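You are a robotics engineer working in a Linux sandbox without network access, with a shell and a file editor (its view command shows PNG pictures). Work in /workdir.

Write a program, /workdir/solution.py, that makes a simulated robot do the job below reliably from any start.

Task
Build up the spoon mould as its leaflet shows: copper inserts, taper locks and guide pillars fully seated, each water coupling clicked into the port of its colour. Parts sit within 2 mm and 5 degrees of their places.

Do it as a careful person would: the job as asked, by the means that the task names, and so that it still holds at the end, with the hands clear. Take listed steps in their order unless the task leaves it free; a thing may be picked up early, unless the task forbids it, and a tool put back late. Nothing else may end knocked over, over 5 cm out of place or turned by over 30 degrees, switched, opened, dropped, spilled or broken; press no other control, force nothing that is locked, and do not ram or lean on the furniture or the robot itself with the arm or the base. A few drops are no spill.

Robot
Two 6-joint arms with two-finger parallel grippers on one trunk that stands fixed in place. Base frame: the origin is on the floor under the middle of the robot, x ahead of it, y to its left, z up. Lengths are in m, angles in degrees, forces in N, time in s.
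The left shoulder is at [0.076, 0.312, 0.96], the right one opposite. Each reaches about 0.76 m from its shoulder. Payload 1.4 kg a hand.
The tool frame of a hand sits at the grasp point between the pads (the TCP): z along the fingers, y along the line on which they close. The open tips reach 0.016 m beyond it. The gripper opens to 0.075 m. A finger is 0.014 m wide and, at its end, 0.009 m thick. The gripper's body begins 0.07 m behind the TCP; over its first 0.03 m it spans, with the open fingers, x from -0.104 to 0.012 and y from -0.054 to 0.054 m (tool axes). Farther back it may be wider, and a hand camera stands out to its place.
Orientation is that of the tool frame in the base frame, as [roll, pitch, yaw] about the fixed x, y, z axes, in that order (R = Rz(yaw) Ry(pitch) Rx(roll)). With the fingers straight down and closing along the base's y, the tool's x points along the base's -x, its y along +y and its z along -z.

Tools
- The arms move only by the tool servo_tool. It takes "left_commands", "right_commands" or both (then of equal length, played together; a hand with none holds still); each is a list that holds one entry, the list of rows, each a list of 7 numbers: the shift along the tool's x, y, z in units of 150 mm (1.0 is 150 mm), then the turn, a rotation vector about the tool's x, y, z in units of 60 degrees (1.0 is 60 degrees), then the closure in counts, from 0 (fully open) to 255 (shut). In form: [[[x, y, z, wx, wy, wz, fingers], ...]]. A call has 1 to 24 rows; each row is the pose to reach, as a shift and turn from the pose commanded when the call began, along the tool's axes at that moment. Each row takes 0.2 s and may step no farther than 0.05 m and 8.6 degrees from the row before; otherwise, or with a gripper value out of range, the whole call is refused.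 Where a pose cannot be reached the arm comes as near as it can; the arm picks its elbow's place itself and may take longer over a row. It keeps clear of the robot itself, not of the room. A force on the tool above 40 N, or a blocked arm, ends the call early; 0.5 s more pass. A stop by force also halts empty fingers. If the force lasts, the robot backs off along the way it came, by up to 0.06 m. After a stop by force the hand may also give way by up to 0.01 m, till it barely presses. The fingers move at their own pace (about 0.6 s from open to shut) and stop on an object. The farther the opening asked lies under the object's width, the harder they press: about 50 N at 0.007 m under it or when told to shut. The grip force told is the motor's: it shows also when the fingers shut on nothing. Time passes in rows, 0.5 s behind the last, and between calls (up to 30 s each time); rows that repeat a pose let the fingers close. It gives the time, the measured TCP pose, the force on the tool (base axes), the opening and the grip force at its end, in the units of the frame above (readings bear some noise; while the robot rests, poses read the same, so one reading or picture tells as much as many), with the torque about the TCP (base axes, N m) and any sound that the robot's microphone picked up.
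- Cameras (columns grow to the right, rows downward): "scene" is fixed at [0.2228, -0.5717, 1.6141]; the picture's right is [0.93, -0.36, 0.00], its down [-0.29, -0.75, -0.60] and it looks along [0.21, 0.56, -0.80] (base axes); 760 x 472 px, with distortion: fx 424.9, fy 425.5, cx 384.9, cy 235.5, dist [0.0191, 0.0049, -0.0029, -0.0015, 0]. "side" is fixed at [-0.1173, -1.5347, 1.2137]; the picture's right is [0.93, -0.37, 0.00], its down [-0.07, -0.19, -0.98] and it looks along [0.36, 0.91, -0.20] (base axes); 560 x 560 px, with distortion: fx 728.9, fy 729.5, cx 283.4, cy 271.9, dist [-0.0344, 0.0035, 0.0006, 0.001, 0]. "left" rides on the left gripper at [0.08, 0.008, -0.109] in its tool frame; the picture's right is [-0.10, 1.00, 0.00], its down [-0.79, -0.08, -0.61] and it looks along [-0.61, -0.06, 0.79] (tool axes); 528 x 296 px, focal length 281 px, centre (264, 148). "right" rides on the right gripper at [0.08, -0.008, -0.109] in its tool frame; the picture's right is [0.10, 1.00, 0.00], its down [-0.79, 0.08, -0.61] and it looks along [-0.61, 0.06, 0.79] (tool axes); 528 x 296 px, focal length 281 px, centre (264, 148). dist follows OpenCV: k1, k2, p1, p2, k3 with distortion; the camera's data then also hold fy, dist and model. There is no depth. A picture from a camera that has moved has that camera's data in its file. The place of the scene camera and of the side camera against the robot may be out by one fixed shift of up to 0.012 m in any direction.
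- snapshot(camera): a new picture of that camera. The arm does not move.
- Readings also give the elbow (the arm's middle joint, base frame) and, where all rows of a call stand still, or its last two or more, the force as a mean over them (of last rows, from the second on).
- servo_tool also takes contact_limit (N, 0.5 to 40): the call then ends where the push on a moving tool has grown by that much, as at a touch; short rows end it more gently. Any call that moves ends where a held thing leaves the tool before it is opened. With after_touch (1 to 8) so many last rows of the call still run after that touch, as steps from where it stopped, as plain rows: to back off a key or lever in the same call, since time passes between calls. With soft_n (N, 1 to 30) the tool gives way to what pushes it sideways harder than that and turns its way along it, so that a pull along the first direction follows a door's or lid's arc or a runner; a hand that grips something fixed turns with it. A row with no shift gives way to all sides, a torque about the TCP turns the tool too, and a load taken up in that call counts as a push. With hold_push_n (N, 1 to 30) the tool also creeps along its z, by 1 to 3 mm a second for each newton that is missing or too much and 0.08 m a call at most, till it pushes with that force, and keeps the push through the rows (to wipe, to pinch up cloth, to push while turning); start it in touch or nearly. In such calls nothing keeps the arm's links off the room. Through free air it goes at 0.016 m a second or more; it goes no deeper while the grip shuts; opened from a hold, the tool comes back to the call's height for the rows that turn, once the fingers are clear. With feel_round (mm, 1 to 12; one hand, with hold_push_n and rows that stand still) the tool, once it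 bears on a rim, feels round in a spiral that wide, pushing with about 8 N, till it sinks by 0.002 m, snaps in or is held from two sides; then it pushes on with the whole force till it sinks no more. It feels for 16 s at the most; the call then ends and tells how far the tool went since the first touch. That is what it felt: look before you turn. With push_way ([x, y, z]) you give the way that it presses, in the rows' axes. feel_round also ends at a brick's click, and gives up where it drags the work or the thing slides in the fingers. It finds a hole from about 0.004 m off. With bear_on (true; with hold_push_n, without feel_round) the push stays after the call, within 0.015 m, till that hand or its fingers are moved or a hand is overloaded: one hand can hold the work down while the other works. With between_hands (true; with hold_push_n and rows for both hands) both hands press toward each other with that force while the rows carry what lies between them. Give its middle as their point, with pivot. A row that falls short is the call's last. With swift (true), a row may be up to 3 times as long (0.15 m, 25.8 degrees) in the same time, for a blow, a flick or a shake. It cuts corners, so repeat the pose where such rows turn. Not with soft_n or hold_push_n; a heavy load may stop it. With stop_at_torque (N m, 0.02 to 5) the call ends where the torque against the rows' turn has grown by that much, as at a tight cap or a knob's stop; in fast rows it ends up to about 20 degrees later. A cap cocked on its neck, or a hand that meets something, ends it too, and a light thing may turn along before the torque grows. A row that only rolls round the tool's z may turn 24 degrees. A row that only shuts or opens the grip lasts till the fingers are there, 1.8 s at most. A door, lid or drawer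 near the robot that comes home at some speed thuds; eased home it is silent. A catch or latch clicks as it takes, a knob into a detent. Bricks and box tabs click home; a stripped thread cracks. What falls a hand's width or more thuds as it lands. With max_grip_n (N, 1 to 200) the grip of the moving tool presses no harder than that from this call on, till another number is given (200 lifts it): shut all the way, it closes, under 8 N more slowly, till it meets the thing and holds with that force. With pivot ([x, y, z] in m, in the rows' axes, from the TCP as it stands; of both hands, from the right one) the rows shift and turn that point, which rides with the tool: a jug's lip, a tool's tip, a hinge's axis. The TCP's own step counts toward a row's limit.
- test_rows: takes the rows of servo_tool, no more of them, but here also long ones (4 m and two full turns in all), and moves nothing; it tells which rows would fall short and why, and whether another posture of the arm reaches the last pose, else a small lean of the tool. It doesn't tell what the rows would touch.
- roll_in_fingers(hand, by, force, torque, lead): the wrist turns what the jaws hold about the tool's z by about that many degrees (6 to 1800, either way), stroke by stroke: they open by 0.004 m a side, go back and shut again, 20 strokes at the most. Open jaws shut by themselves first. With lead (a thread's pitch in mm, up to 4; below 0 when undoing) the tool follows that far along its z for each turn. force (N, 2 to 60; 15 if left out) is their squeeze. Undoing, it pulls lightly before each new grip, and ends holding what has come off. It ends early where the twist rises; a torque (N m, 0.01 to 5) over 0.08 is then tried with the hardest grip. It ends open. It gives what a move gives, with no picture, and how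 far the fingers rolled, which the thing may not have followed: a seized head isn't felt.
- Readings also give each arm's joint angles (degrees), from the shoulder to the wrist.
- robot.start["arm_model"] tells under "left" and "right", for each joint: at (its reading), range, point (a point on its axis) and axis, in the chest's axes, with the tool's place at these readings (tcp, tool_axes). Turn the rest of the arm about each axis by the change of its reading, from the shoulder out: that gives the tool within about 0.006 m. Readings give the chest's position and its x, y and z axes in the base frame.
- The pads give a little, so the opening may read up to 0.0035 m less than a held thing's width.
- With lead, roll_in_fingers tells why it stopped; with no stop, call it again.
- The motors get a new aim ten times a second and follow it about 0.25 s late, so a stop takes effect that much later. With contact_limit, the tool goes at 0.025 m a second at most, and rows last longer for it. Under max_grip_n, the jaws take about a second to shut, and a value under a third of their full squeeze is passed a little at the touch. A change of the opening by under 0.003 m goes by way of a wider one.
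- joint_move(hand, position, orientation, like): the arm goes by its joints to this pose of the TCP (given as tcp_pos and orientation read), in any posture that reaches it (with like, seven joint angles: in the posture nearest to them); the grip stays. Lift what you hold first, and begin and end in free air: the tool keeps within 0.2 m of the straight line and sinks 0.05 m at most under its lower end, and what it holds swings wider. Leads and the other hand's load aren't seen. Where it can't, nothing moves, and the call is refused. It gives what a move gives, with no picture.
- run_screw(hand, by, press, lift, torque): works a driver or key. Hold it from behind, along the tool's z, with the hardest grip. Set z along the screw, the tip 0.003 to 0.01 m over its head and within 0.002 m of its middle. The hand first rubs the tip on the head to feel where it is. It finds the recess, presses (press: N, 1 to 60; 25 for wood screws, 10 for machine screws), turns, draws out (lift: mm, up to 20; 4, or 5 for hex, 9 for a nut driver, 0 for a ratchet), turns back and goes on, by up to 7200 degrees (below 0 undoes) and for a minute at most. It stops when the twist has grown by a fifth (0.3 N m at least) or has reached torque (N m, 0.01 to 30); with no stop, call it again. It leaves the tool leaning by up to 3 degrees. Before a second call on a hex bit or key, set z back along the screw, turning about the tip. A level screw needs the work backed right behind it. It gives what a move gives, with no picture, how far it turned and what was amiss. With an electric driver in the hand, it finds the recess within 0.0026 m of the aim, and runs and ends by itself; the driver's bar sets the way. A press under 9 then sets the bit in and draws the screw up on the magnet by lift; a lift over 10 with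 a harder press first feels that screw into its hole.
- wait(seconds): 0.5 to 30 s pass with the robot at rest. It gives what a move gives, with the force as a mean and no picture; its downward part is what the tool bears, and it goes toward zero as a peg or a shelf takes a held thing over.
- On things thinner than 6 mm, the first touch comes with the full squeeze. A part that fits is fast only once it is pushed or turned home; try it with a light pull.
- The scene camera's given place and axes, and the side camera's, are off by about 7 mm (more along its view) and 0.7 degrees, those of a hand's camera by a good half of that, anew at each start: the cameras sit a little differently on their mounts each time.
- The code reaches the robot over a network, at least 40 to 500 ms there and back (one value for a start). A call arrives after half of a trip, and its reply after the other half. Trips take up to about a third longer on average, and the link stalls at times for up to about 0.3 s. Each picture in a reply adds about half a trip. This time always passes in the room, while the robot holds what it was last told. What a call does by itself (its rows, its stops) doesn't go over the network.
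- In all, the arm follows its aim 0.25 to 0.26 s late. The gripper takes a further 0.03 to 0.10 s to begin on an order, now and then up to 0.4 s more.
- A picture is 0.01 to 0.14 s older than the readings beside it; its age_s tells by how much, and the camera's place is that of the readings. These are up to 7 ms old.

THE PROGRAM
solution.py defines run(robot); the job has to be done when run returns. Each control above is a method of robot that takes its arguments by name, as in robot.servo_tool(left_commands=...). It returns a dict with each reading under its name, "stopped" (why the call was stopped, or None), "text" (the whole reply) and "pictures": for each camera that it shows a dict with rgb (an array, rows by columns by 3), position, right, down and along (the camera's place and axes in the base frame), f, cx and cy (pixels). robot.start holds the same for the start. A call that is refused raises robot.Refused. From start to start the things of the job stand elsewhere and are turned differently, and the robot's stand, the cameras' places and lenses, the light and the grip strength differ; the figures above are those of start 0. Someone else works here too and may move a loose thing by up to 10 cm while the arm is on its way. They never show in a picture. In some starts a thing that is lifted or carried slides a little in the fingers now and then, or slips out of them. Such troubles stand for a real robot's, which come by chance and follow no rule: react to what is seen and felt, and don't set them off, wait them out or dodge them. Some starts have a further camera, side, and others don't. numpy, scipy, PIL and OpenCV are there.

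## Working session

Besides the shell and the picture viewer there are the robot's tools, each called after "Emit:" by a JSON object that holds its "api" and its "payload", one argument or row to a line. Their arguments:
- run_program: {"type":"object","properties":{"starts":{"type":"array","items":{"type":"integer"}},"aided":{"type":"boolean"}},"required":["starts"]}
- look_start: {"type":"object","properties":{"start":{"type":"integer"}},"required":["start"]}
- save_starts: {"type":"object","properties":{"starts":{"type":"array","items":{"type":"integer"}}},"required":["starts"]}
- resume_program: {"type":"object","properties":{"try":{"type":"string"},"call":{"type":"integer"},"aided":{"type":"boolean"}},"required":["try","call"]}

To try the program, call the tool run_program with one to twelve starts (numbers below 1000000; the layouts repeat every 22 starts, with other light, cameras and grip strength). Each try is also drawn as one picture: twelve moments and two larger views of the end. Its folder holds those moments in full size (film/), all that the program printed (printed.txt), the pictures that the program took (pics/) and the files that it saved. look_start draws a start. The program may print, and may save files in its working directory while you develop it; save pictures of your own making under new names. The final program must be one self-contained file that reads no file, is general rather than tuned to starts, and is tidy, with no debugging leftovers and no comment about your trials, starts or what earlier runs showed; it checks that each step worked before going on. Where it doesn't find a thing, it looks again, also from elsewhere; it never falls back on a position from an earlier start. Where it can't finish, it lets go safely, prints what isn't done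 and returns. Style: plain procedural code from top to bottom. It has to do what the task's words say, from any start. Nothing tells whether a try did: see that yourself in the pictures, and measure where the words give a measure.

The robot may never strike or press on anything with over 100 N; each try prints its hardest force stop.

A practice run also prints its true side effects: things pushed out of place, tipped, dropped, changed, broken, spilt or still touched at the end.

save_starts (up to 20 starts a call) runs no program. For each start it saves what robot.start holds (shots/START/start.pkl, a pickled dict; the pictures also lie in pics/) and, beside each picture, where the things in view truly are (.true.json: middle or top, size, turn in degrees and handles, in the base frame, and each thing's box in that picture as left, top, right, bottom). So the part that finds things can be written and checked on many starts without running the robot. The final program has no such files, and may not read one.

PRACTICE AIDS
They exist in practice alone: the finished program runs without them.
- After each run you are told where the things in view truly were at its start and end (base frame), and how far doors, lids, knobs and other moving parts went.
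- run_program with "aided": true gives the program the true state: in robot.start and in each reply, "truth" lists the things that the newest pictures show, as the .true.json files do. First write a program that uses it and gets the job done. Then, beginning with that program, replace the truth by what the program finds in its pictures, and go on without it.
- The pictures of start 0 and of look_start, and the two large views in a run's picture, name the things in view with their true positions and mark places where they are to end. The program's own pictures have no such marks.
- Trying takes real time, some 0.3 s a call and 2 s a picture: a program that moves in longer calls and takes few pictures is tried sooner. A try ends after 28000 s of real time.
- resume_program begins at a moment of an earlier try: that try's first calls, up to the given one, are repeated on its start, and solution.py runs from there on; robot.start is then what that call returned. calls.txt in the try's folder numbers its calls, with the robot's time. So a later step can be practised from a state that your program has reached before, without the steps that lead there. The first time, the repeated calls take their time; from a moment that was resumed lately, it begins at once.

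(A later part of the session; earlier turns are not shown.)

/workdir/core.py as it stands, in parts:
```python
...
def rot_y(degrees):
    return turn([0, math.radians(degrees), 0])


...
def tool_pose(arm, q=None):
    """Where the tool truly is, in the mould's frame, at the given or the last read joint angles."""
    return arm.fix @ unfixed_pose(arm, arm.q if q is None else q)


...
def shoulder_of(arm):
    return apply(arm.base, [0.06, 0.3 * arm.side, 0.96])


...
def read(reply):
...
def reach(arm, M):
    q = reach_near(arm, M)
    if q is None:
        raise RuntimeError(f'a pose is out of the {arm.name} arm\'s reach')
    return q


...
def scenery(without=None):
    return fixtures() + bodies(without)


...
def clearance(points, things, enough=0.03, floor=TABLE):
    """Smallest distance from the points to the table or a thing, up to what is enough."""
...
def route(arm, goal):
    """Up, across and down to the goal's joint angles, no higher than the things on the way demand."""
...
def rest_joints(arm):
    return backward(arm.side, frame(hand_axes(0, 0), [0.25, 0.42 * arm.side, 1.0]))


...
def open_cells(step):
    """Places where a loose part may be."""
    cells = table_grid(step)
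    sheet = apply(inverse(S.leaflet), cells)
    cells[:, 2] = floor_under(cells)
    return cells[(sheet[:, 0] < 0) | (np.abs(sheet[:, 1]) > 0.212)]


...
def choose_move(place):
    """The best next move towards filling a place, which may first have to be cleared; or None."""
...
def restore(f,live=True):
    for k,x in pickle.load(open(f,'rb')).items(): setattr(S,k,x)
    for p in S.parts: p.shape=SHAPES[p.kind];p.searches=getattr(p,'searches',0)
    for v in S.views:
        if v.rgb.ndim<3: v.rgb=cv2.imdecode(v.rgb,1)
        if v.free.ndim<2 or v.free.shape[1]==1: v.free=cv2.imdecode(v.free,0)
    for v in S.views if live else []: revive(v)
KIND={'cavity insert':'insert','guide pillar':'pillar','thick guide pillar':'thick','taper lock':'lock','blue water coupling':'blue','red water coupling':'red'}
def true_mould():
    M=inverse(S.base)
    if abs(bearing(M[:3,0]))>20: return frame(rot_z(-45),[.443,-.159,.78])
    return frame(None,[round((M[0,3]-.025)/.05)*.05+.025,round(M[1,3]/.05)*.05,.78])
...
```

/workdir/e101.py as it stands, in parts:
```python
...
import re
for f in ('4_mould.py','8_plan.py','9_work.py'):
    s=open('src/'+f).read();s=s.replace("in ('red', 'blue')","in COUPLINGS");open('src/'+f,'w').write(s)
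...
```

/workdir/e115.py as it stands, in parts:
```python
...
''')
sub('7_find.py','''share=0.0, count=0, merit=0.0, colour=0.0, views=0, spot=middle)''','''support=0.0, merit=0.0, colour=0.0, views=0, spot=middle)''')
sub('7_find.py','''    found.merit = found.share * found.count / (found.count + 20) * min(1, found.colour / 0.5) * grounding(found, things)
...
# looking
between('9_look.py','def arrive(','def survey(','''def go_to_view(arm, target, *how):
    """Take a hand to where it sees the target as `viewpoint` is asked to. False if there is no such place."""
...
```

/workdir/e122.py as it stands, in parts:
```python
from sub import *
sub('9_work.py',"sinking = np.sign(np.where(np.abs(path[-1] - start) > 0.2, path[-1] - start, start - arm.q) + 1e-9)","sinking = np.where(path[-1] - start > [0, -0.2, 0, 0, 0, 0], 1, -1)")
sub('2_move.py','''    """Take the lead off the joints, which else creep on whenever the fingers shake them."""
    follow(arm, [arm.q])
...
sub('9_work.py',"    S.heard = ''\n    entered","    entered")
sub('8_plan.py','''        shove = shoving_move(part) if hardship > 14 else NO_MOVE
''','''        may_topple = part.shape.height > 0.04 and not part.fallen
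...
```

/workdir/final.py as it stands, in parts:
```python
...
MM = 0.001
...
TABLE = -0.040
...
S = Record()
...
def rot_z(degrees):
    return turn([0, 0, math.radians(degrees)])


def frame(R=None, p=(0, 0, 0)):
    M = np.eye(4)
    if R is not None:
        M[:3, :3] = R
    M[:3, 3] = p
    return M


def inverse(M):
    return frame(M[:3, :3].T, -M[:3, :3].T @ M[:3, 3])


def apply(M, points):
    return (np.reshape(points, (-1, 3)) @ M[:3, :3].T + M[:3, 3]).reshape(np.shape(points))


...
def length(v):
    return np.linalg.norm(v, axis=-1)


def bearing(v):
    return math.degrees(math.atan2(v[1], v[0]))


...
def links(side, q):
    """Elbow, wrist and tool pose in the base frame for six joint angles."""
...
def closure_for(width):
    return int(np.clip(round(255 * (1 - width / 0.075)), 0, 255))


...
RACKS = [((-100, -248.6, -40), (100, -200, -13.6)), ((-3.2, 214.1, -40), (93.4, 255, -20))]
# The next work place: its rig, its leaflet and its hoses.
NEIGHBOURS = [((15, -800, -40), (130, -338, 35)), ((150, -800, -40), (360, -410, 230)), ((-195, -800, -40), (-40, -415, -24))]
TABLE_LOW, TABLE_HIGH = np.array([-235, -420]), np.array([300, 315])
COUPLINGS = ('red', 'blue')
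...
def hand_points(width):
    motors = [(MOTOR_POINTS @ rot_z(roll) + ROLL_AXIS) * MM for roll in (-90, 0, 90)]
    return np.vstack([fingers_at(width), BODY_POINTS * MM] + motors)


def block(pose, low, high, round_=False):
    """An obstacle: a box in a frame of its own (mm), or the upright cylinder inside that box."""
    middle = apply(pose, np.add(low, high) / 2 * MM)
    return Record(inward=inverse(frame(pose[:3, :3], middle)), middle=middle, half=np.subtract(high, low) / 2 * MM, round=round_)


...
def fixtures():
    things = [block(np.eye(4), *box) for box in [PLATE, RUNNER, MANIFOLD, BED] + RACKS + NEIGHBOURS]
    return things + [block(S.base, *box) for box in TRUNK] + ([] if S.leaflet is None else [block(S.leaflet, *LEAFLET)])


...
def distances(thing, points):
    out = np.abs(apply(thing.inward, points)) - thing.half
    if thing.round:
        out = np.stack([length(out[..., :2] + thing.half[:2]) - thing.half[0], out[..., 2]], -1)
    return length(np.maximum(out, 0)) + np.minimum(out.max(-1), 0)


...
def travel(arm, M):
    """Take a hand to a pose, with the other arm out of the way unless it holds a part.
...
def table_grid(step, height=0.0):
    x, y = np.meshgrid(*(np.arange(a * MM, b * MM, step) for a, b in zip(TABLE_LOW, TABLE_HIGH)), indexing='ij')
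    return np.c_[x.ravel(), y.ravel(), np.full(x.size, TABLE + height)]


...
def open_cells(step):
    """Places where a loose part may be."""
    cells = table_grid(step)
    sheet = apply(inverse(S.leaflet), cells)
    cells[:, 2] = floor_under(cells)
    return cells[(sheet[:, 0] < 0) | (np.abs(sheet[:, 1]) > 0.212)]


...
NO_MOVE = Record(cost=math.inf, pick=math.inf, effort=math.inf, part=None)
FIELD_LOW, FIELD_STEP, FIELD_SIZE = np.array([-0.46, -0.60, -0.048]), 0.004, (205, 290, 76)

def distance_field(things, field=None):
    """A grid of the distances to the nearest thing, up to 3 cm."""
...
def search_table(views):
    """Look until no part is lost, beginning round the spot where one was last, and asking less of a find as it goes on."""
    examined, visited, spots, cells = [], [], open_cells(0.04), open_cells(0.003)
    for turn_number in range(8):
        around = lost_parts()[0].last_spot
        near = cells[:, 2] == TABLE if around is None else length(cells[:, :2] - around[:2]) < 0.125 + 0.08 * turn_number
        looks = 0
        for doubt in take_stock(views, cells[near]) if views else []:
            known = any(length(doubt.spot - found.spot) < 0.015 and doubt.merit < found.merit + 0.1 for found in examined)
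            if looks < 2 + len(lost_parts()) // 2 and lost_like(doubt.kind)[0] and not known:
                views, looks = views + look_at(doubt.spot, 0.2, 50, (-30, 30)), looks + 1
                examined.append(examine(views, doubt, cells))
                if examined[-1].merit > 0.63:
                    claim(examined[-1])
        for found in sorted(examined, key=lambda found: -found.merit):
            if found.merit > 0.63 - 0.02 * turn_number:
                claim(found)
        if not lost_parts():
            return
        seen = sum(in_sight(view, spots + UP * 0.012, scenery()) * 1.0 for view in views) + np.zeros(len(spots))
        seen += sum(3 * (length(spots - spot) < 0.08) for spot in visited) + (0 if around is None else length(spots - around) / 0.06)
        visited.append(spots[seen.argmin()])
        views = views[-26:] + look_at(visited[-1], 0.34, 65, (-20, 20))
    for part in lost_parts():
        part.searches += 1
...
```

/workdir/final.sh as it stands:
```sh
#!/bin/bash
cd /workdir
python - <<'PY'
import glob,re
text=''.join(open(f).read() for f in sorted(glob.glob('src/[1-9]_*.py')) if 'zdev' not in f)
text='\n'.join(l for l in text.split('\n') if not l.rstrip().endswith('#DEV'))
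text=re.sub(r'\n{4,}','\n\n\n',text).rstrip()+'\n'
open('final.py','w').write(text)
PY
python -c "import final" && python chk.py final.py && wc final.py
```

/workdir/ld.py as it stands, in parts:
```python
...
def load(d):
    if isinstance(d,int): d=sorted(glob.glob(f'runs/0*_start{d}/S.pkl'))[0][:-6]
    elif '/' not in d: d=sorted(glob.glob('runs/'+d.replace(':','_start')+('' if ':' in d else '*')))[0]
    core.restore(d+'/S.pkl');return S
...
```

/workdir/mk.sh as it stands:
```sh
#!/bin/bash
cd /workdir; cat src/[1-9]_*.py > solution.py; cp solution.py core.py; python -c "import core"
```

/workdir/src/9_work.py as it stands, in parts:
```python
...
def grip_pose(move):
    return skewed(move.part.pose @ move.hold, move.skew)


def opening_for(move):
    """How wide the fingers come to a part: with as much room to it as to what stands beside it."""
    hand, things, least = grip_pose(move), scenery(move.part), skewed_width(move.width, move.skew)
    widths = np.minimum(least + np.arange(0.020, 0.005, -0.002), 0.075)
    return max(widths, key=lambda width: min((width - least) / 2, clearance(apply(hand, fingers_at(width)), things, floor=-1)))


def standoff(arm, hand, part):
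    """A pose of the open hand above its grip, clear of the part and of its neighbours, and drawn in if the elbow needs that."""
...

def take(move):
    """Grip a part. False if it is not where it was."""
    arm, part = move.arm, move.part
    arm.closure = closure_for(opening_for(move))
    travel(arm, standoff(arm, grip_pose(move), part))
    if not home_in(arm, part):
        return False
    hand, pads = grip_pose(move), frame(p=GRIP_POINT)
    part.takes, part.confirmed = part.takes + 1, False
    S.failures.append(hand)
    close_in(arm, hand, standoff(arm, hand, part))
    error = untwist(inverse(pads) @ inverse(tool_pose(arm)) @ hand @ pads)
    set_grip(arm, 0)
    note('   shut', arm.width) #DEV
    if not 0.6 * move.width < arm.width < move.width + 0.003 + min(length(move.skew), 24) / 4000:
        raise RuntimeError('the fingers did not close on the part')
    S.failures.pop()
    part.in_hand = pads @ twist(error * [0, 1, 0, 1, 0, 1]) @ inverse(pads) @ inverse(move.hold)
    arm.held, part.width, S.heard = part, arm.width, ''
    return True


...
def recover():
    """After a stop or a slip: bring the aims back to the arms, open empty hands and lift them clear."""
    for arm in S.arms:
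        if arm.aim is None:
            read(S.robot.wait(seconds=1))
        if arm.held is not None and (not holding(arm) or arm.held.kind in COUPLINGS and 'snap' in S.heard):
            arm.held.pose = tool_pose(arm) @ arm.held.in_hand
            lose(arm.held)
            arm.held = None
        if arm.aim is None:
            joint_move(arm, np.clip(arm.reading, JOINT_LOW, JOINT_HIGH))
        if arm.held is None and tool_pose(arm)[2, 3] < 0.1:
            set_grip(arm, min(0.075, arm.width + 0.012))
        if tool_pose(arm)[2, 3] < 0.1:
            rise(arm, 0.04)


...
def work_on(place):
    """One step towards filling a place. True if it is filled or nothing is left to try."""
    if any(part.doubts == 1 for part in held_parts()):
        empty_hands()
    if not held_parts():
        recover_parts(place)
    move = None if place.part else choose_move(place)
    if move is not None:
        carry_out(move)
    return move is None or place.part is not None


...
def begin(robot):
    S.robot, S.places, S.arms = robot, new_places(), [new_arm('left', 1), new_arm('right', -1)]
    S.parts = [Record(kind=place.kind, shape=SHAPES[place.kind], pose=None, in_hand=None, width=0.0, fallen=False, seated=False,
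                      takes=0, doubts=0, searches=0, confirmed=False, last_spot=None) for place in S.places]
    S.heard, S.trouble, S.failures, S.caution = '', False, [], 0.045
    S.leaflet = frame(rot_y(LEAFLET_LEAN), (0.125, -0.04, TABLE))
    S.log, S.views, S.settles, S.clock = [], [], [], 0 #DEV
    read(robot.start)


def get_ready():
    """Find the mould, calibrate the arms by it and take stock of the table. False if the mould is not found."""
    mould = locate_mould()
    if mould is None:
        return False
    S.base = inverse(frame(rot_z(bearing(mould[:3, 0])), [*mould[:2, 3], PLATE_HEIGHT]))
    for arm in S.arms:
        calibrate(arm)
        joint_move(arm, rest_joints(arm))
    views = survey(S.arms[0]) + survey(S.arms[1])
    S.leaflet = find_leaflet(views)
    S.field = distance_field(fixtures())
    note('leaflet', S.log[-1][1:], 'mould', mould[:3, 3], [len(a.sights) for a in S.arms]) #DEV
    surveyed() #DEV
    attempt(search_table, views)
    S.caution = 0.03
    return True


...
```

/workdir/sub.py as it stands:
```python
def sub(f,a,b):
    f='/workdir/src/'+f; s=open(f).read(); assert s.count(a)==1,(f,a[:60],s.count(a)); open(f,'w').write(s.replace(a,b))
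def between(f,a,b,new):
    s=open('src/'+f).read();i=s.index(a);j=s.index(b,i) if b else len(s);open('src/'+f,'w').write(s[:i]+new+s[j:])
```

Emit:
{"api": "resume_program", "payload": {
  "try": "056_start323",
  "call": 533
}}

```text
start 323: the program ran to its end; ended at 1125 s after 4 calls; force stops 0; side effects: none; picture: runs/057_start323/film.png
truly, at the start (base frame, m): cavity insert middle [0.379, 0.028, 0.752], turned -152.0 degrees; cavity insert middle [0.489, 0.118, 0.752], turned -23.0 degrees; cavity insert middle [0.282, -0.105, 0.752], turned -31.0 degrees; cavity insert middle [0.322, -0.032, 0.752], turned 134.0 degrees; guide pillar middle [0.491, -0.282, 0.778], turned 53.0 degrees; guide pillar middle [0.424, -0.352, 0.778], turned 77.0 degrees; guide pillar middle [0.452, -0.002, 0.778], turned -70.0 degrees; thick guide pillar middle [0.403, -0.484, 0.778], turned -2.0 degrees; taper lock middle [0.57, 0.031, 0.757], turned 78.0 degrees; taper lock middle [0.74, -0.073, 0.757], turned -119.0 degrees; blue water coupling middle [0.647, -0.078, 0.763], turned 101.0 degrees; red water coupling middle [0.535, 0.073, 0.763], turned 57.0 degrees; yellow hose plug middle [0.091, -0.427, 0.747], turned 135.0 degrees; mould leaflet middle [0.622, -0.336, 0.873], turned -135.0 degrees
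truly, at the end (base frame, m): cavity insert middle [0.431, -0.214, 0.779], turned -135.0 degrees; cavity insert middle [0.387, -0.171, 0.779], turned -135.0 degrees; cavity insert middle [0.453, -0.104, 0.779], turned 45.0 degrees; cavity insert middle [0.496, -0.149, 0.785], turned 45.0 degrees; guide pillar middle [0.561, -0.134, 0.792], turned 113.0 degrees; guide pillar middle [0.468, -0.041, 0.792], turned 107.0 degrees; guide pillar middle [0.415, -0.27, 0.812], turned -1.0 degrees; thick guide pillar middle [0.439, -0.552, 0.752], turned 37.0 degrees; taper lock middle [0.493, -0.21, 0.786], turned 108.0 degrees; taper lock middle [0.686, -0.122, 0.757], turned -30.0 degrees; blue water coupling middle [0.53, -0.037, 0.783], turned 38.0 degrees; red water coupling middle [0.563, -0.071, 0.783], turned 59.0 degrees; mould leaflet middle [0.622, -0.336, 0.873], turned -135.0 degrees; yellow hose plug middle [0.091, -0.427, 0.747], turned 135.0 degrees
time_s: 1124.0
left_tcp_pos: [0.244, 0.4131, 1.0043]
left_orientation: [-178.8, -0.1, 179.7]
left_ft_force: [-0.6, 0.2, 0.3]
left_ft_torque: [0.03, 0.04, 0.0]
left_gripper_width: 0.0748
left_grasp_force: 0.1
left_joint angles: [-27.0, -3.1, 0.0, 102.2, 81.6, 89.0, -27.4]
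left_elbow: [0.0633, 0.3024, 1.2248]
right_tcp_pos: [0.466, -0.5218, 0.9693]
right_orientation: [164.6, 11.4, 138.6]
right_ft_force: [-13.2, 10.1, -4.5]
right_ft_torque: [0.07, 0.14, -0.04]
right_gripper_width: 0.0398
right_grasp_force: 0.0
right_joint angles: [-34.3, 44.0, 0.0, 46.7, 76.1, 76.1, 7.2]
right_elbow: [0.2268, -0.4147, 1.1511]
right joints allow a turn about the tool's z of: [110.0, -130.0]
the right forearm leant on something, up to 46 N
chest position: [0.0002, -0.0003, 0.96]
chest axes: [[1.0, 0.0002, 0.0], [-0.0002, 1.0, 0.0], [0.0, 0.0, 1.0]]
hardest press of base, trunk or arm so far: 46 N
stops so far: 1
stopped in row 20 (right hand): the arm was blocked (forearm on something outside); the commanded pose is now the measured one
```

```bash
cd /workdir; cp final.py solution.py
```

```text
(no output)
```

```bash
cd /workdir; ls runs/057_start323/pics | tail -12; cat > /tmp/s.py <<'E'
import cv2,glob,numpy as np
fs=sorted(glob.glob('runs/057_start323/pics/*.png'))
a=[f for f in fs if 'scene' in f][-1]; b=[f for f in fs if 'side' in f]
ims=[cv2.imread(a)]+([cv2.imread(b[-1])] if b else [])
h=max(i.shape[0] for i in ims)
cv2.imwrite('v/a.png',cv2.resize(np.hstack([cv2.copyMakeBorder(i,0,h-i.shape[0],0,0,0) for i in ims]),None,fx=1.3,fy=1.3))
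E
python /tmp/s.py
```

```text
586_scene.json
586_scene.png
587_side.json
587_side.png
588_right.json
588_right.png
589_left.json
589_left.png
```

View /workdir/v/a.png

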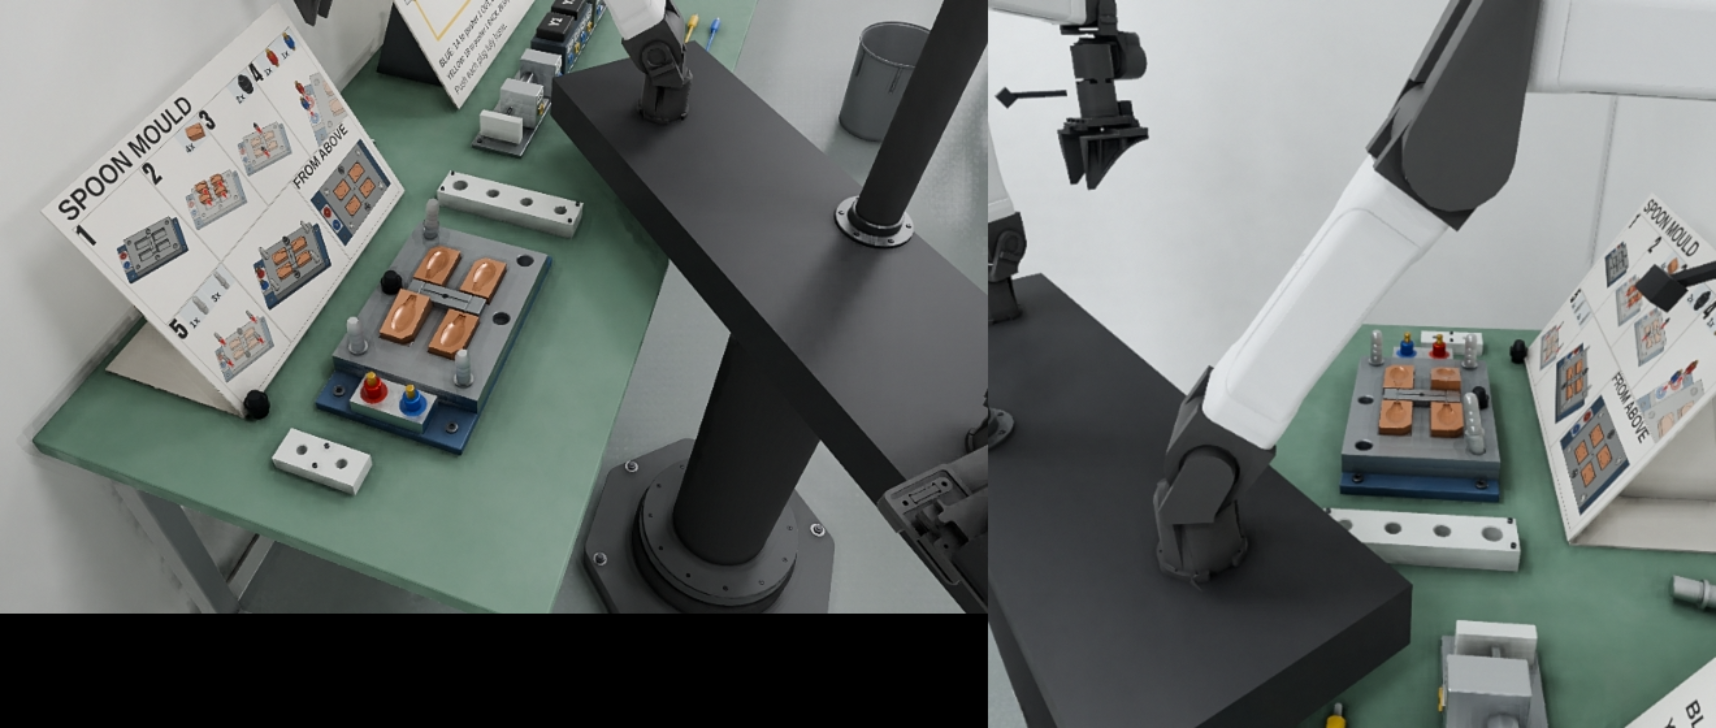

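```bash
cd /workdir; cp solution.py /tmp/keep.py; ./mk.sh >/dev/null; cp final.py solution.py; cat > t129.py <<'E'
from ld import *
B=inverse(frame(rot_z(-45),[.443,-.159,.78]))
e,w,M=links(-1,np.array([-34.3,44,46.7,76.1,76.1,7.2]))
print('elbow',apply(B,e)/MM,'wrist',apply(B,w)/MM,'tcp',apply(B,M[:3,3])/MM,'hand max x',apply(B@M,hand_points(.04))[:,0].max()/MM)
c=json.load(open('runs/057_start323/pics/586_scene.json'));print(list(c))
def hit(u,v,z=.74):
    d=np.array(c['right'])*(u-c['cx'])/c['f']+np.array(c['down'])*(v-c['cy'])/c.get('fy',c['f'])+np.array(c['along'])
    p=np.array(c['position']);return apply(B,p+d*(z-p[2])/d[2])/MM
for u,v in ((33,440),(135,318),(520,612),(668,262),(385,45),(246,417),(108,370)): print((u,v),hit(u/1.3,v/1.3))
for n in range(22):
    core.restore(f'v/surv{n}.pkl',False) if os.path.exists(f'v/surv{n}.pkl') else None
    T=inverse(true_mould()) if n!=11 else inverse(frame(None,[.525,0,.78]));th={}
    for f in glob.glob(f'shots/{n}/pics/*.true.json'):
        for t in json.load(open(f))['things']:
            if t['name'] not in KIND: th[tuple(t['centre'])]=t
    print(n,[(t['name'][:6],(apply(T,np.array(k))/MM).round().astype(int).tolist()[:2],round(t['yaw']+bearing(T[:3,0]))) for k,t in th.items() if 'plug' in t['name']])
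print([t for t in th.values() if 'plug' in t['name']][:1])
E
python t129.py; ls runs/056_start281/film | tail -3; ls runs/056_start281/pics | tail -4
```

```text
elbow [  28.73 -332.76  369.91] wrist [ 270.18 -287.14  426.91] tcp [ 272.53 -240.59  189.02] hand max x 388.23125874737076
['position', 'right', 'down', 'along', 'f', 'cx', 'cy', 'fy', 'dist', 'model', 'age_s']
(33, 440) [372.39 306.14 -40.  ]
(135, 318) [379.72 115.6  -40.  ]
(520, 612) [-200.58  300.07  -40.  ]
(668, 262) [-229.46 -217.13  -40.  ]
(385, 45) [ 369.47 -587.04  -40.  ]
(246, 417) [166.62 197.05 -40.  ]
(108, 370) [357.91 195.86 -40.  ]
0 [('blue h', [-179, -438], 180), ('yellow', [-139, -438], 180), ('blue h', [-99, -438], 180), ('yellow', [-59, -438], 180)]
1 [('blue h', [-179, -438], 180), ('yellow', [-139, -438], 180), ('blue h', [-99, -438], 180), ('yellow', [-59, -438], 180)]
2 [('blue h', [-179, -438], 180), ('yellow', [-139, -438], 180), ('blue h', [-99, -438], 180), ('yellow', [-59, -438], 180)]
3 [('blue h', [-179, -438], 180), ('yellow', [-139, -438], 180), ('blue h', [-99, -438], 180)]
4 [('blue h', [-179, -438], 180), ('yellow', [-139, -438], 180), ('blue h', [-99, -438], 180), ('yellow', [-59, -438], 180)]
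5 [('blue h', [-179, -438], 180), ('yellow', [-139, -438], 180), ('blue h', [-99, -438], 180), ('yellow', [-59, -438], 180)]
6 [('blue h', [-179, -438], 180), ('yellow', [-139, -438], 180), ('blue h', [-99, -438], 180), ('yellow', [-59, -438], 180)]
7 [('blue h', [-179, -438], 180), ('yellow', [-139, -438], 180), ('blue h', [-99, -438], 180), ('yellow', [-59, -438], 180)]
8 [('blue h', [-179, -438], 180), ('yellow', [-139, -438], 180), ('blue h', [-99, -438], 180), ('yellow', [-59, -438], 180)]
9 [('blue h', [-179, -438], 180), ('yellow', [-139, -438], 180), ('blue h', [-99, -438], 180), ('yellow', [-59, -438], 180)]
10 [('blue h', [-179, -438], 180), ('yellow', [-139, -438], 180), ('blue h', [-99, -438], 180), ('yellow', [-59, -438], 180)]
11 [('blue h', [-179, -438], 180), ('yellow', [-139, -438], 180), ('blue h', [-99, -438], 180), ('yellow', [-59, -438], 180)]
12 [('blue h', [-179, -438], 180), ('yellow', [-139, -438], 180), ('blue h', [-99, -438], 180), ('yellow', [-59, -438], 180)]
13 [('blue h', [-179, -438], 180), ('yellow', [-139, -438], 180), ('blue h', [-99, -438], 180), ('yellow', [-59, -438], 180)]
14 [('blue h', [-179, -438], 180), ('yellow', [-139, -438], 180), ('blue h', [-99, -438], 180), ('yellow', [-59, -438], 180)]
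15 [('yellow', [-139, -439], 180), ('blue h', [-99, -438], 180), ('yellow', [-59, -438], 180)]
16 [('blue h', [-179, -438], 180), ('yellow', [-139, -438], 180), ('blue h', [-99, -438], 180), ('yellow', [-59, -438], 180)]
17 [('blue h', [-179, -438], 180), ('yellow', [-139, -438], 180), ('blue h', [-99, -438], 180), ('yellow', [-59, -438], 180)]
18 [('blue h', [-179, -438], 180), ('yellow', [-139, -438], 180), ('blue h', [-99, -438], 180), ('yellow', [-59, -438], 180)]
19 [('blue h', [-179, -438], 180), ('yellow', [-139, -438], 180), ('blue h', [-99, -438], 180), ('yellow', [-59, -438], 180)]
20 [('blue h', [-179, -438], 180), ('yellow', [-139, -438], 180), ('blue h', [-99, -438], 180), ('yellow', [-59, -438], 180)]
21 [('blue h', [-179, -438], 180), ('yellow', [-139, -438], 180), ('blue h', [-99, -438], 180), ('yellow', [-59, -438], 180)]
[{'name': 'blue hose plug', 'centre': [0.396, -0.438, 0.747], 'size': [0.014, 0.014, 0.044], 'yaw': 180.0, 'tilt': 90, 'foot_top_z': [0.739, 0.755]}]
09_1200s.png
10_1546s.png
11_1715s.png
642_right.json
642_right.png
645_right.json
645_right.png
```

```bash
cd /workdir; cat > /tmp/s.py <<'E'
import cv2,glob,numpy as np,json
fs=sorted(glob.glob('runs/056_start281/pics/*_right.json'))
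best=[]
for f in fs[-40:]:
    c=json.load(open(f));p=np.array([.525-.038,-.451+.05,.75])
    for mx in (.525,.575,.625):
        pass
    d=np.array([.54,-.42,.75])-c['position'];z=d@c['along']
    best.append((np.hypot(d@c['right'],d@c['down'])/max(z,.01),f))
best.sort();print(best[:4])
ims=[cv2.resize(cv2.imread(f[:-4]+'png')[::-1,::-1],None,fx=1.5,fy=1.5) for _,f in best[:4]]
cv2.imwrite('v/a.png',np.vstack([np.hstack(ims[:2]),np.hstack(ims[2:])]))
E
python /tmp/s.py; sort runs/056_start281/printed.txt | uniq -c | cut -c1-200
```

```text
[(np.float64(0.07561746398354957), 'runs/056_start281/pics/636_right.json'), (np.float64(0.09401047879569628), 'runs/056_start281/pics/578_right.json'), (np.float64(0.35493456814396707), 'runs/056_start281/pics/630_right.json'), (np.float64(0.36044143647861737), 'runs/056_start281/pics/564_right.json')]
      1 Not done: pillar, thick
      1 Trying again: the left arm was stopped: stopped in row 9 (left hand): the held thing left the tool; the commanded pose is now the measured one
      1 Trying again: the right arm was stopped: stopped in row 8 (right hand): the held thing left the tool; the commanded pose is now the measured one
```

View /workdir/v/a.png

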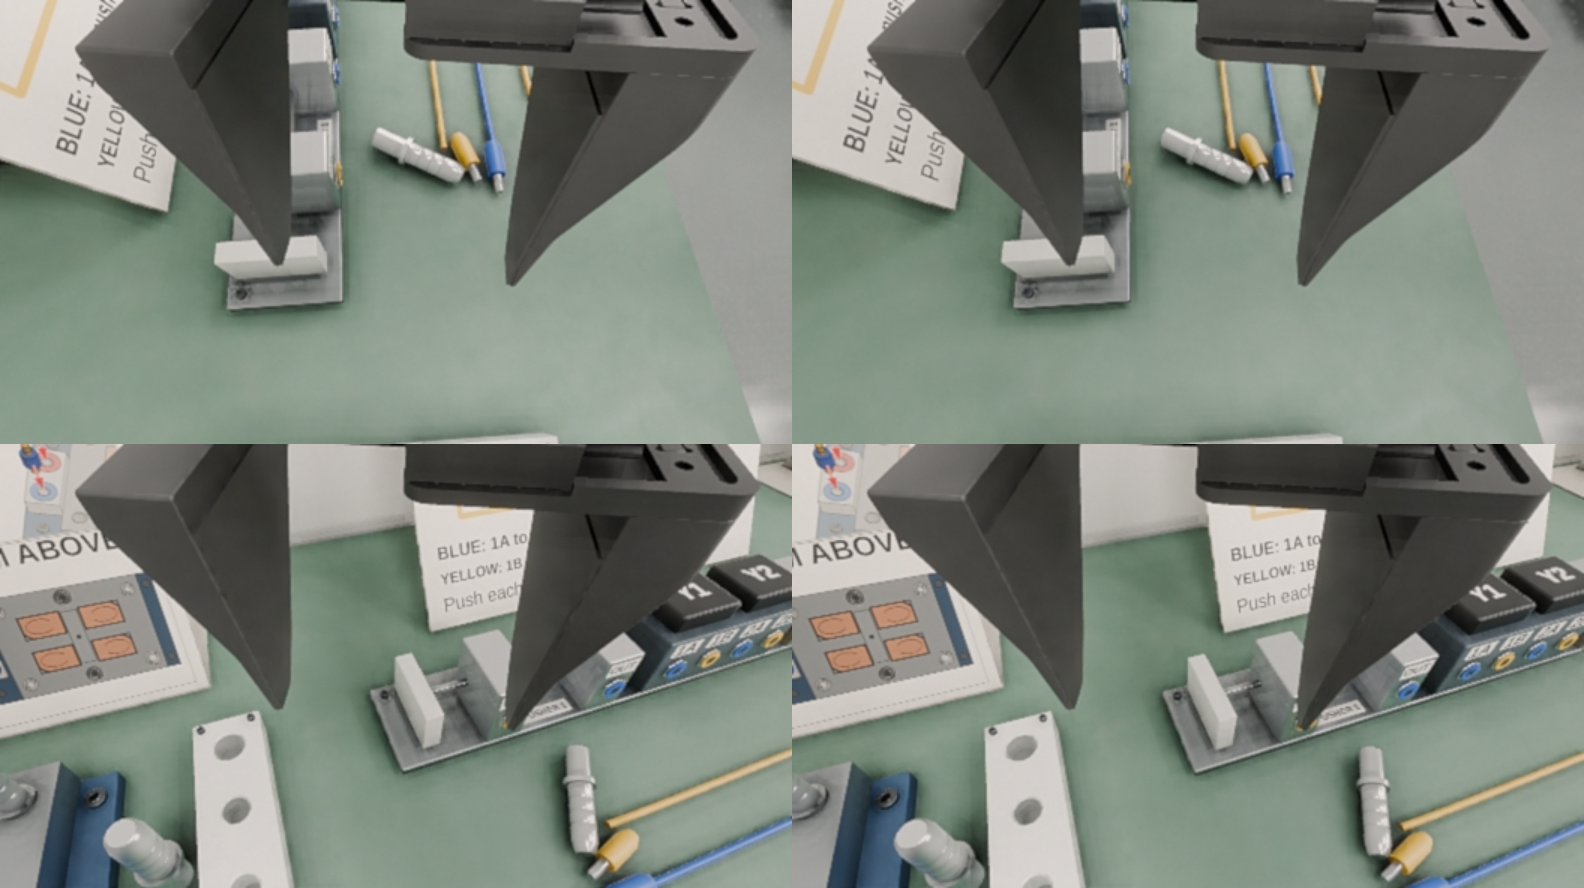

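```bash
cd /workdir; cat > /tmp/e.py <<'E'
from sub import *
sub('4_mould.py','''# The next work place: its rig, its leaflet and its hoses.
NEIGHBOURS = [((15, -800, -40), (130, -338, 35)), ((150, -800, -40), (360, -410, 230)), ((-195, -800, -40), (-40, -415, -24))]
TABLE_LOW, TABLE_HIGH = np.array([-235, -420]), np.array([300, 315])''',
'''# The rig and the leaflet of the next work place, and the wall behind the table.
NEIGHBOURS = [((15, -800, -40), (130, -338, 35)), ((150, -800, -40), (360, -410, 230)), ((365, -800, -40), (600, 500, 900))]
# That work place's hoses, which the fingers keep off but a stray part may push in between.
HOSES = ((-190, -800, -40), (-52, -415, -26))
TABLE_LOW, TABLE_HIGH = np.array([-235, -560]), np.array([300, 315])''')
sub('8_plan.py','(205, 290, 76)','(215, 290, 76)')
sub('7_find.py','''    cells = table_grid(step)
    sheet = apply(inverse(S.leaflet), cells)
''','''    cells = table_grid(step)
    cells = cells[np.min([distances(block(np.eye(4), *box), cells) for box in NEIGHBOURS], 0) > MM]
    sheet = apply(inverse(S.leaflet), cells)
''')
sub('9_look.py','''        near = cells[:, 2] == TABLE if around is None else length(cells[:, :2] - around[:2]) < 0.125 + 0.08 * turn_number
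''','''        near = laid_out if around is None else length(cells[:, :2] - around[:2]) < 0.125 + 0.08 * turn_number
''')
sub('9_look.py','''    for turn_number in range(8):
        around =''','''    laid_out = (cells[:, 2] == TABLE) & (cells[:, 1] > HOSES[1][1] * MM)
    for turn_number in range(8):
        around =''')
sub('9_work.py','''    S.field = distance_field(fixtures())
''','''    S.field = distance_field(fixtures() + [block(np.eye(4), *HOSES)])
''')
sub('9_work.py','''def take(move):
    """Grip a part. False if it is not where it was."""
    arm, part = move.arm, move.part
    arm.closure = closure_for(opening_for(move))
    travel(arm, standoff(arm, grip_pose(move), part))
''','''def approach(move):
    """Take the open hand over a part. If the way turns out to be barred, that counts heavily against this grip."""
    earlier, S.failures = S.failures, S.failures + 5 * [grip_pose(move)]
    move.arm.closure = closure_for(opening_for(move))
    travel(move.arm, standoff(move.arm, grip_pose(move), move.part))
    S.failures = earlier


def take(move):
    """Grip a part. False if it is not where it was."""
    arm, part = move.arm, move.part
    approach(move)
''')
sub('2_move.py','''    if arm.aim is None:
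        raise RuntimeError(f'the {arm.name} arm was stopped''','''    S.bumps += 'blocked' in (reply['stopped'] or '')
    if arm.aim is None:
        raise RuntimeError(f'the {arm.name} arm was stopped''')
sub('9_work.py','''    """One step towards filling a place. True if it is filled or nothing is left to try."""
''','''    """One step towards filling a place. True if it is filled, or nothing is left to try, or the arms keep getting blocked."""
    if S.bumps > 5:
        return True
''')
sub('9_work.py',"S.heard, S.trouble, S.failures, S.caution = '', False, [], 0.045","S.heard, S.trouble, S.failures, S.bumps, S.caution = '', False, [], 0, 0.045")
E
cat sub.py; PYTHONPATH=. python /tmp/e.py; ./mk.sh; cp final.py solution.py; grep -h -c "blocked" runs/05[0-6]*/printed.txt runs/05[0-4]*/log.txt runs/04*/log.txt 2>/dev/null | sort -n | uniq -c; grep -n "NEIGHBOURS\|TABLE_LOW" src/*
```

```text
def sub(f,a,b):
    f='/workdir/src/'+f; s=open(f).read(); assert s.count(a)==1,(f,a[:60],s.count(a)); open(f,'w').write(s.replace(a,b))
def between(f,a,b,new):
    s=open('src/'+f).read();i=s.index(a);j=s.index(b,i) if b else len(s);open('src/'+f,'w').write(s[:i]+new+s[j:])
     73 0
      1 1
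      2 2
      1 31
src/4_mould.py:10:NEIGHBOURS = [((15, -800, -40), (130, -338, 35)), ((150, -800, -40), (360, -410, 230)), ((365, -800, -40), (600, 500, 900))]
src/4_mould.py:13:TABLE_LOW, TABLE_HIGH = np.array([-235, -560]), np.array([300, 315])
src/6_room.py:64:    things = [block(np.eye(4), *box) for box in [PLATE, RUNNER, MANIFOLD, BED] + RACKS + NEIGHBOURS]
src/7_find.py:20:    x, y = np.meshgrid(*(np.arange(a * MM, b * MM, step) for a, b in zip(TABLE_LOW, TABLE_HIGH)), indexing='ij')
src/7_find.py:61:    things = [block(np.eye(4), *box) for box in [PLATE] + RACKS + NEIGHBOURS]
src/7_find.py:125:    cells = cells[np.min([distances(block(np.eye(4), *box), cells) for box in NEIGHBOURS], 0) > MM]
src/7_find.py:143:    bare = (depths == table) & (spots > TABLE_LOW).all(1) & (spots < TABLE_HIGH).all(1)
src/8_plan.py:240:    margins = np.minimum(ends[:, :2] / MM - TABLE_LOW, TABLE_HIGH - ends[:, :2] / MM).min(1)
```

```bash
cd /workdir; cat > t130.py <<'E'
from ld import *
def case(f,spot,yaws):
    core.restore(f,False);S.field=distance_field(fixtures()+[block(np.eye(4),*HOSES)]);S.failures=[]
    print(f,'leaflet',S.leaflet[:3,3]/MM,'shoulder',shoulder_of(S.arms[1])/MM,len(open_cells(.04)))
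    p=S.places[-1].part;S.places[-1].part=None;p.seated=False;p.fallen=True;p.takes=0
    for a in S.arms: a.q=rest_joints(a);a.held=None;a.fix=np.eye(4)
    for yaw in yaws:
        t=time.time();R=rot_z(yaw)@rot_y(94);p.pose=frame(R,np.array(spot)-R[:,2]*.038)
        m=choose_move(S.places[-1])
        if m is None: print(yaw,None);continue
        a=m.arm;h=grip_pose(m);q=reach(a,h);a.closure=closure_for(opening_for(m));a.width=opening_for(m)
        so=standoff(a,h,p);path=route(a,reach(a,so));pts=hand_points(a.width)
        print(yaw,round(m.cost,1),m.note,'q',q.round(),'max x',round(max(apply(tool_pose(a,x),pts)[:,0].max() for x in path)/MM),'room',round(min(clearance(apply(tool_pose(a,x),pts),scenery(p)) for x in path)/MM),round(time.time()-t))
if sys.argv[1]=='a': case('runs/052_start301/S.pkl',[.266,-.253,-.028],(82,262,14,130))
else: case(sorted(glob.glob('runs/05[0-4]_start*/S.pkl'))[3],[-.038,-.451,-.028],(155,335,90,180))
E
(python t130.py a > /tmp/a.txt 2>&1 &) ; python t130.py b; sleep 8; cat /tmp/a.txt
```

```text
runs/052_start265/S.pkl leaflet [156.   0. -40.] shoulder [-445.28 -298.49  180.07] 230
155 11.8 (1, (0, -50.0, 9, 0), [0, 0], 6.7, 5.1) q [-23.  37. 121. -27.  85.   8.] max x 24 room 13 12
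335 6.2 (1, (0, 130.0, 54, 0), [0, 0], 1.1, 5.1) q [-20.  37. 115. -13.  92.   6.] max x 36 room 13 7
90 34.2 (1, (0, 120.0, 70, 0), [-36, 0], 29.0, 5.1) q [-22.  44.  95.  30.  64. -72.] max x 42 room 17 24
180 9.2 (1, (0, -80.0, 45, 0), [0, 0], 4.2, 5.1) q [-21.  45.  92.  25.  85. -18.] max x 56 room 24 10
runs/052_start301/S.pkl leaflet [156.   0. -40.] shoulder [-183.59 -383.25  180.64] 230
82 9.6 (1, (0, 140.0, 54, 0), [0, 0], 4.4, 5.2) q [-38.  51.  90.  30.  46. -70.] max x 355 room 10 9
262 15.6 (1, (0, -40.0, 9, 0), [0, 0], 8.4, 7.2) q [-39.  52.  92.  23.  38. -68.] max x 354 room 3 16
14 10.0 (1, (0, 140.0, 45, 0), [0, 0], 4.8, 5.2) q [-34.  41. 120. -22.  78.   9.] max x 310 room -5 8
130 12.9 (1, (0, -100.0, 54, 0), [-12, 0], 7.9, 5.0) q [-36.  49.  91.  33.  80.  70.] max x 349 room -9 10
```

```bash
cd /workdir; cat > t131.py <<'E'
exec(open('t130.py').read().split("if sys.argv")[0].replace("        print(yaw,round(m.cost","""        for x in path:
            P=apply(tool_pose(a,x),pts);d=np.array([distances(t,P) for t in scenery(p)]);i,j=np.unravel_index(d.argmin(),d.shape)
            if d.min()<0.002: print('   ',tool_pose(a,x)[:3,3]/MM,'thing',i,'point',pts[j]/MM,round(d.min()/MM))
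        print(yaw,round(m.cost"""))
case('runs/052_start301/S.pkl',[.266,-.253,-.028],(int(sys.argv[1]),))
E
(python t131.py 14 > /tmp/a.txt 2>&1 &) ; python t131.py 130; sleep 1; cat /tmp/a.txt
```

```text
runs/052_start301/S.pkl leaflet [156.   0. -40.] shoulder [-183.59 -383.25  180.64] 230
    [ 254.73 -244.86  112.88] thing 7 point [-139.  -32. -138.] 2
    [ 254.73 -244.86   90.66] thing 7 point [-139.    -32.   -160.33] -3
    [ 254.72 -244.86   68.44] thing 7 point [-139.    -32.   -182.67] -8
    [ 254.78 -244.85   46.24] thing 7 point [-139.  -32. -205.] -9
130 12.9 (1, (0, -100.0, 54, 0), [-12, 0], 7.9, 5.0) q [-36.  49.  91.  33.  80.  70.] max x 349 room -9 10
runs/052_start301/S.pkl leaflet [156.   0. -40.] shoulder [-183.59 -383.25  180.64] 230
    [ 266.86 -255.07   90.43] thing 7 point [ -12.  -95. -205.] -4
    [ 266.85 -255.08   67.94] thing 7 point [ -54.67  -95.   -205.  ] -5
    [ 266.91 -255.07   45.47] thing 7 point [ -76.  -95. -205.] -5
14 10.0 (1, (0, 140.0, 45, 0), [0, 0], 4.8, 5.2) q [-34.  41. 120. -22.  78.   9.] max x 310 room -5 9
```

```bash
cd /workdir; ./final.sh; cp final.py solution.py; cp final.py bak/final_058.py; cp -r src bak/src_run058; grep -c DEV solution.py; wc -l solution.py; diff bak/final_056.py solution.py | head -80
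```

```text
unused set()
  2437  16473 121739 final.py
0
2437 solution.py
243a244
>     S.bumps += 'blocked' in (reply['stopped'] or '')
612,614c613,617
< # The next work place: its rig, its leaflet and its hoses.
< NEIGHBOURS = [((15, -800, -40), (130, -338, 35)), ((150, -800, -40), (360, -410, 230)), ((-195, -800, -40), (-40, -415, -24))]
< TABLE_LOW, TABLE_HIGH = np.array([-235, -420]), np.array([300, 315])
---
> # The rig and the leaflet of the next work place, and the wall behind the table.
> NEIGHBOURS = [((15, -800, -40), (130, -338, 35)), ((150, -800, -40), (360, -410, 230)), ((365, -800, -40), (600, 500, 900))]
> # That work place's hoses, which the fingers keep off but a stray part may push in between.
> HOSES = ((-190, -800, -40), (-52, -415, -26))
> TABLE_LOW, TABLE_HIGH = np.array([-235, -560]), np.array([300, 315])
1154a1158
>     cells = cells[np.min([distances(block(np.eye(4), *box), cells) for box in NEIGHBOURS], 0) > MM]
1352c1356
< FIELD_LOW, FIELD_STEP, FIELD_SIZE = np.array([-0.46, -0.60, -0.048]), 0.004, (205, 290, 76)
---
> FIELD_LOW, FIELD_STEP, FIELD_SIZE = np.array([-0.46, -0.60, -0.048]), 0.004, (215, 290, 76)
1872a1877
>     laid_out = (cells[:, 2] == TABLE) & (cells[:, 1] > HOSES[1][1] * MM)
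1875c1880
<         near = cells[:, 2] == TABLE if around is None else length(cells[:, :2] - around[:2]) < 0.125 + 0.08 * turn_number
---
>         near = laid_out if around is None else length(cells[:, :2] - around[:2]) < 0.125 + 0.08 * turn_number
2022a2028,2035
> def approach(move):
>     """Take the open hand over a part. If the way turns out to be barred, that counts heavily against this grip."""
>     earlier, S.failures = S.failures, S.failures + 5 * [grip_pose(move)]
>     move.arm.closure = closure_for(opening_for(move))
>     travel(move.arm, standoff(move.arm, grip_pose(move), move.part))
>     S.failures = earlier
> 
> 
2026,2027c2039
<     arm.closure = closure_for(opening_for(move))
<     travel(arm, standoff(arm, grip_pose(move), part))
---
>     approach(move)
2311c2323,2325
<     """One step towards filling a place. True if it is filled or nothing is left to try."""
---
>     """One step towards filling a place. True if it is filled, or nothing is left to try, or the arms keep getting blocked."""
>     if S.bumps > 5:
>         return True
2380c2394
<     S.heard, S.trouble, S.failures, S.caution = '', False, [], 0.045
---
>     S.heard, S.trouble, S.failures, S.bumps, S.caution = '', False, [], 0, 0.045
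2396c2410
<     S.field = distance_field(fixtures())
---
>     S.field = distance_field(fixtures() + [block(np.eye(4), *HOSES)])
```

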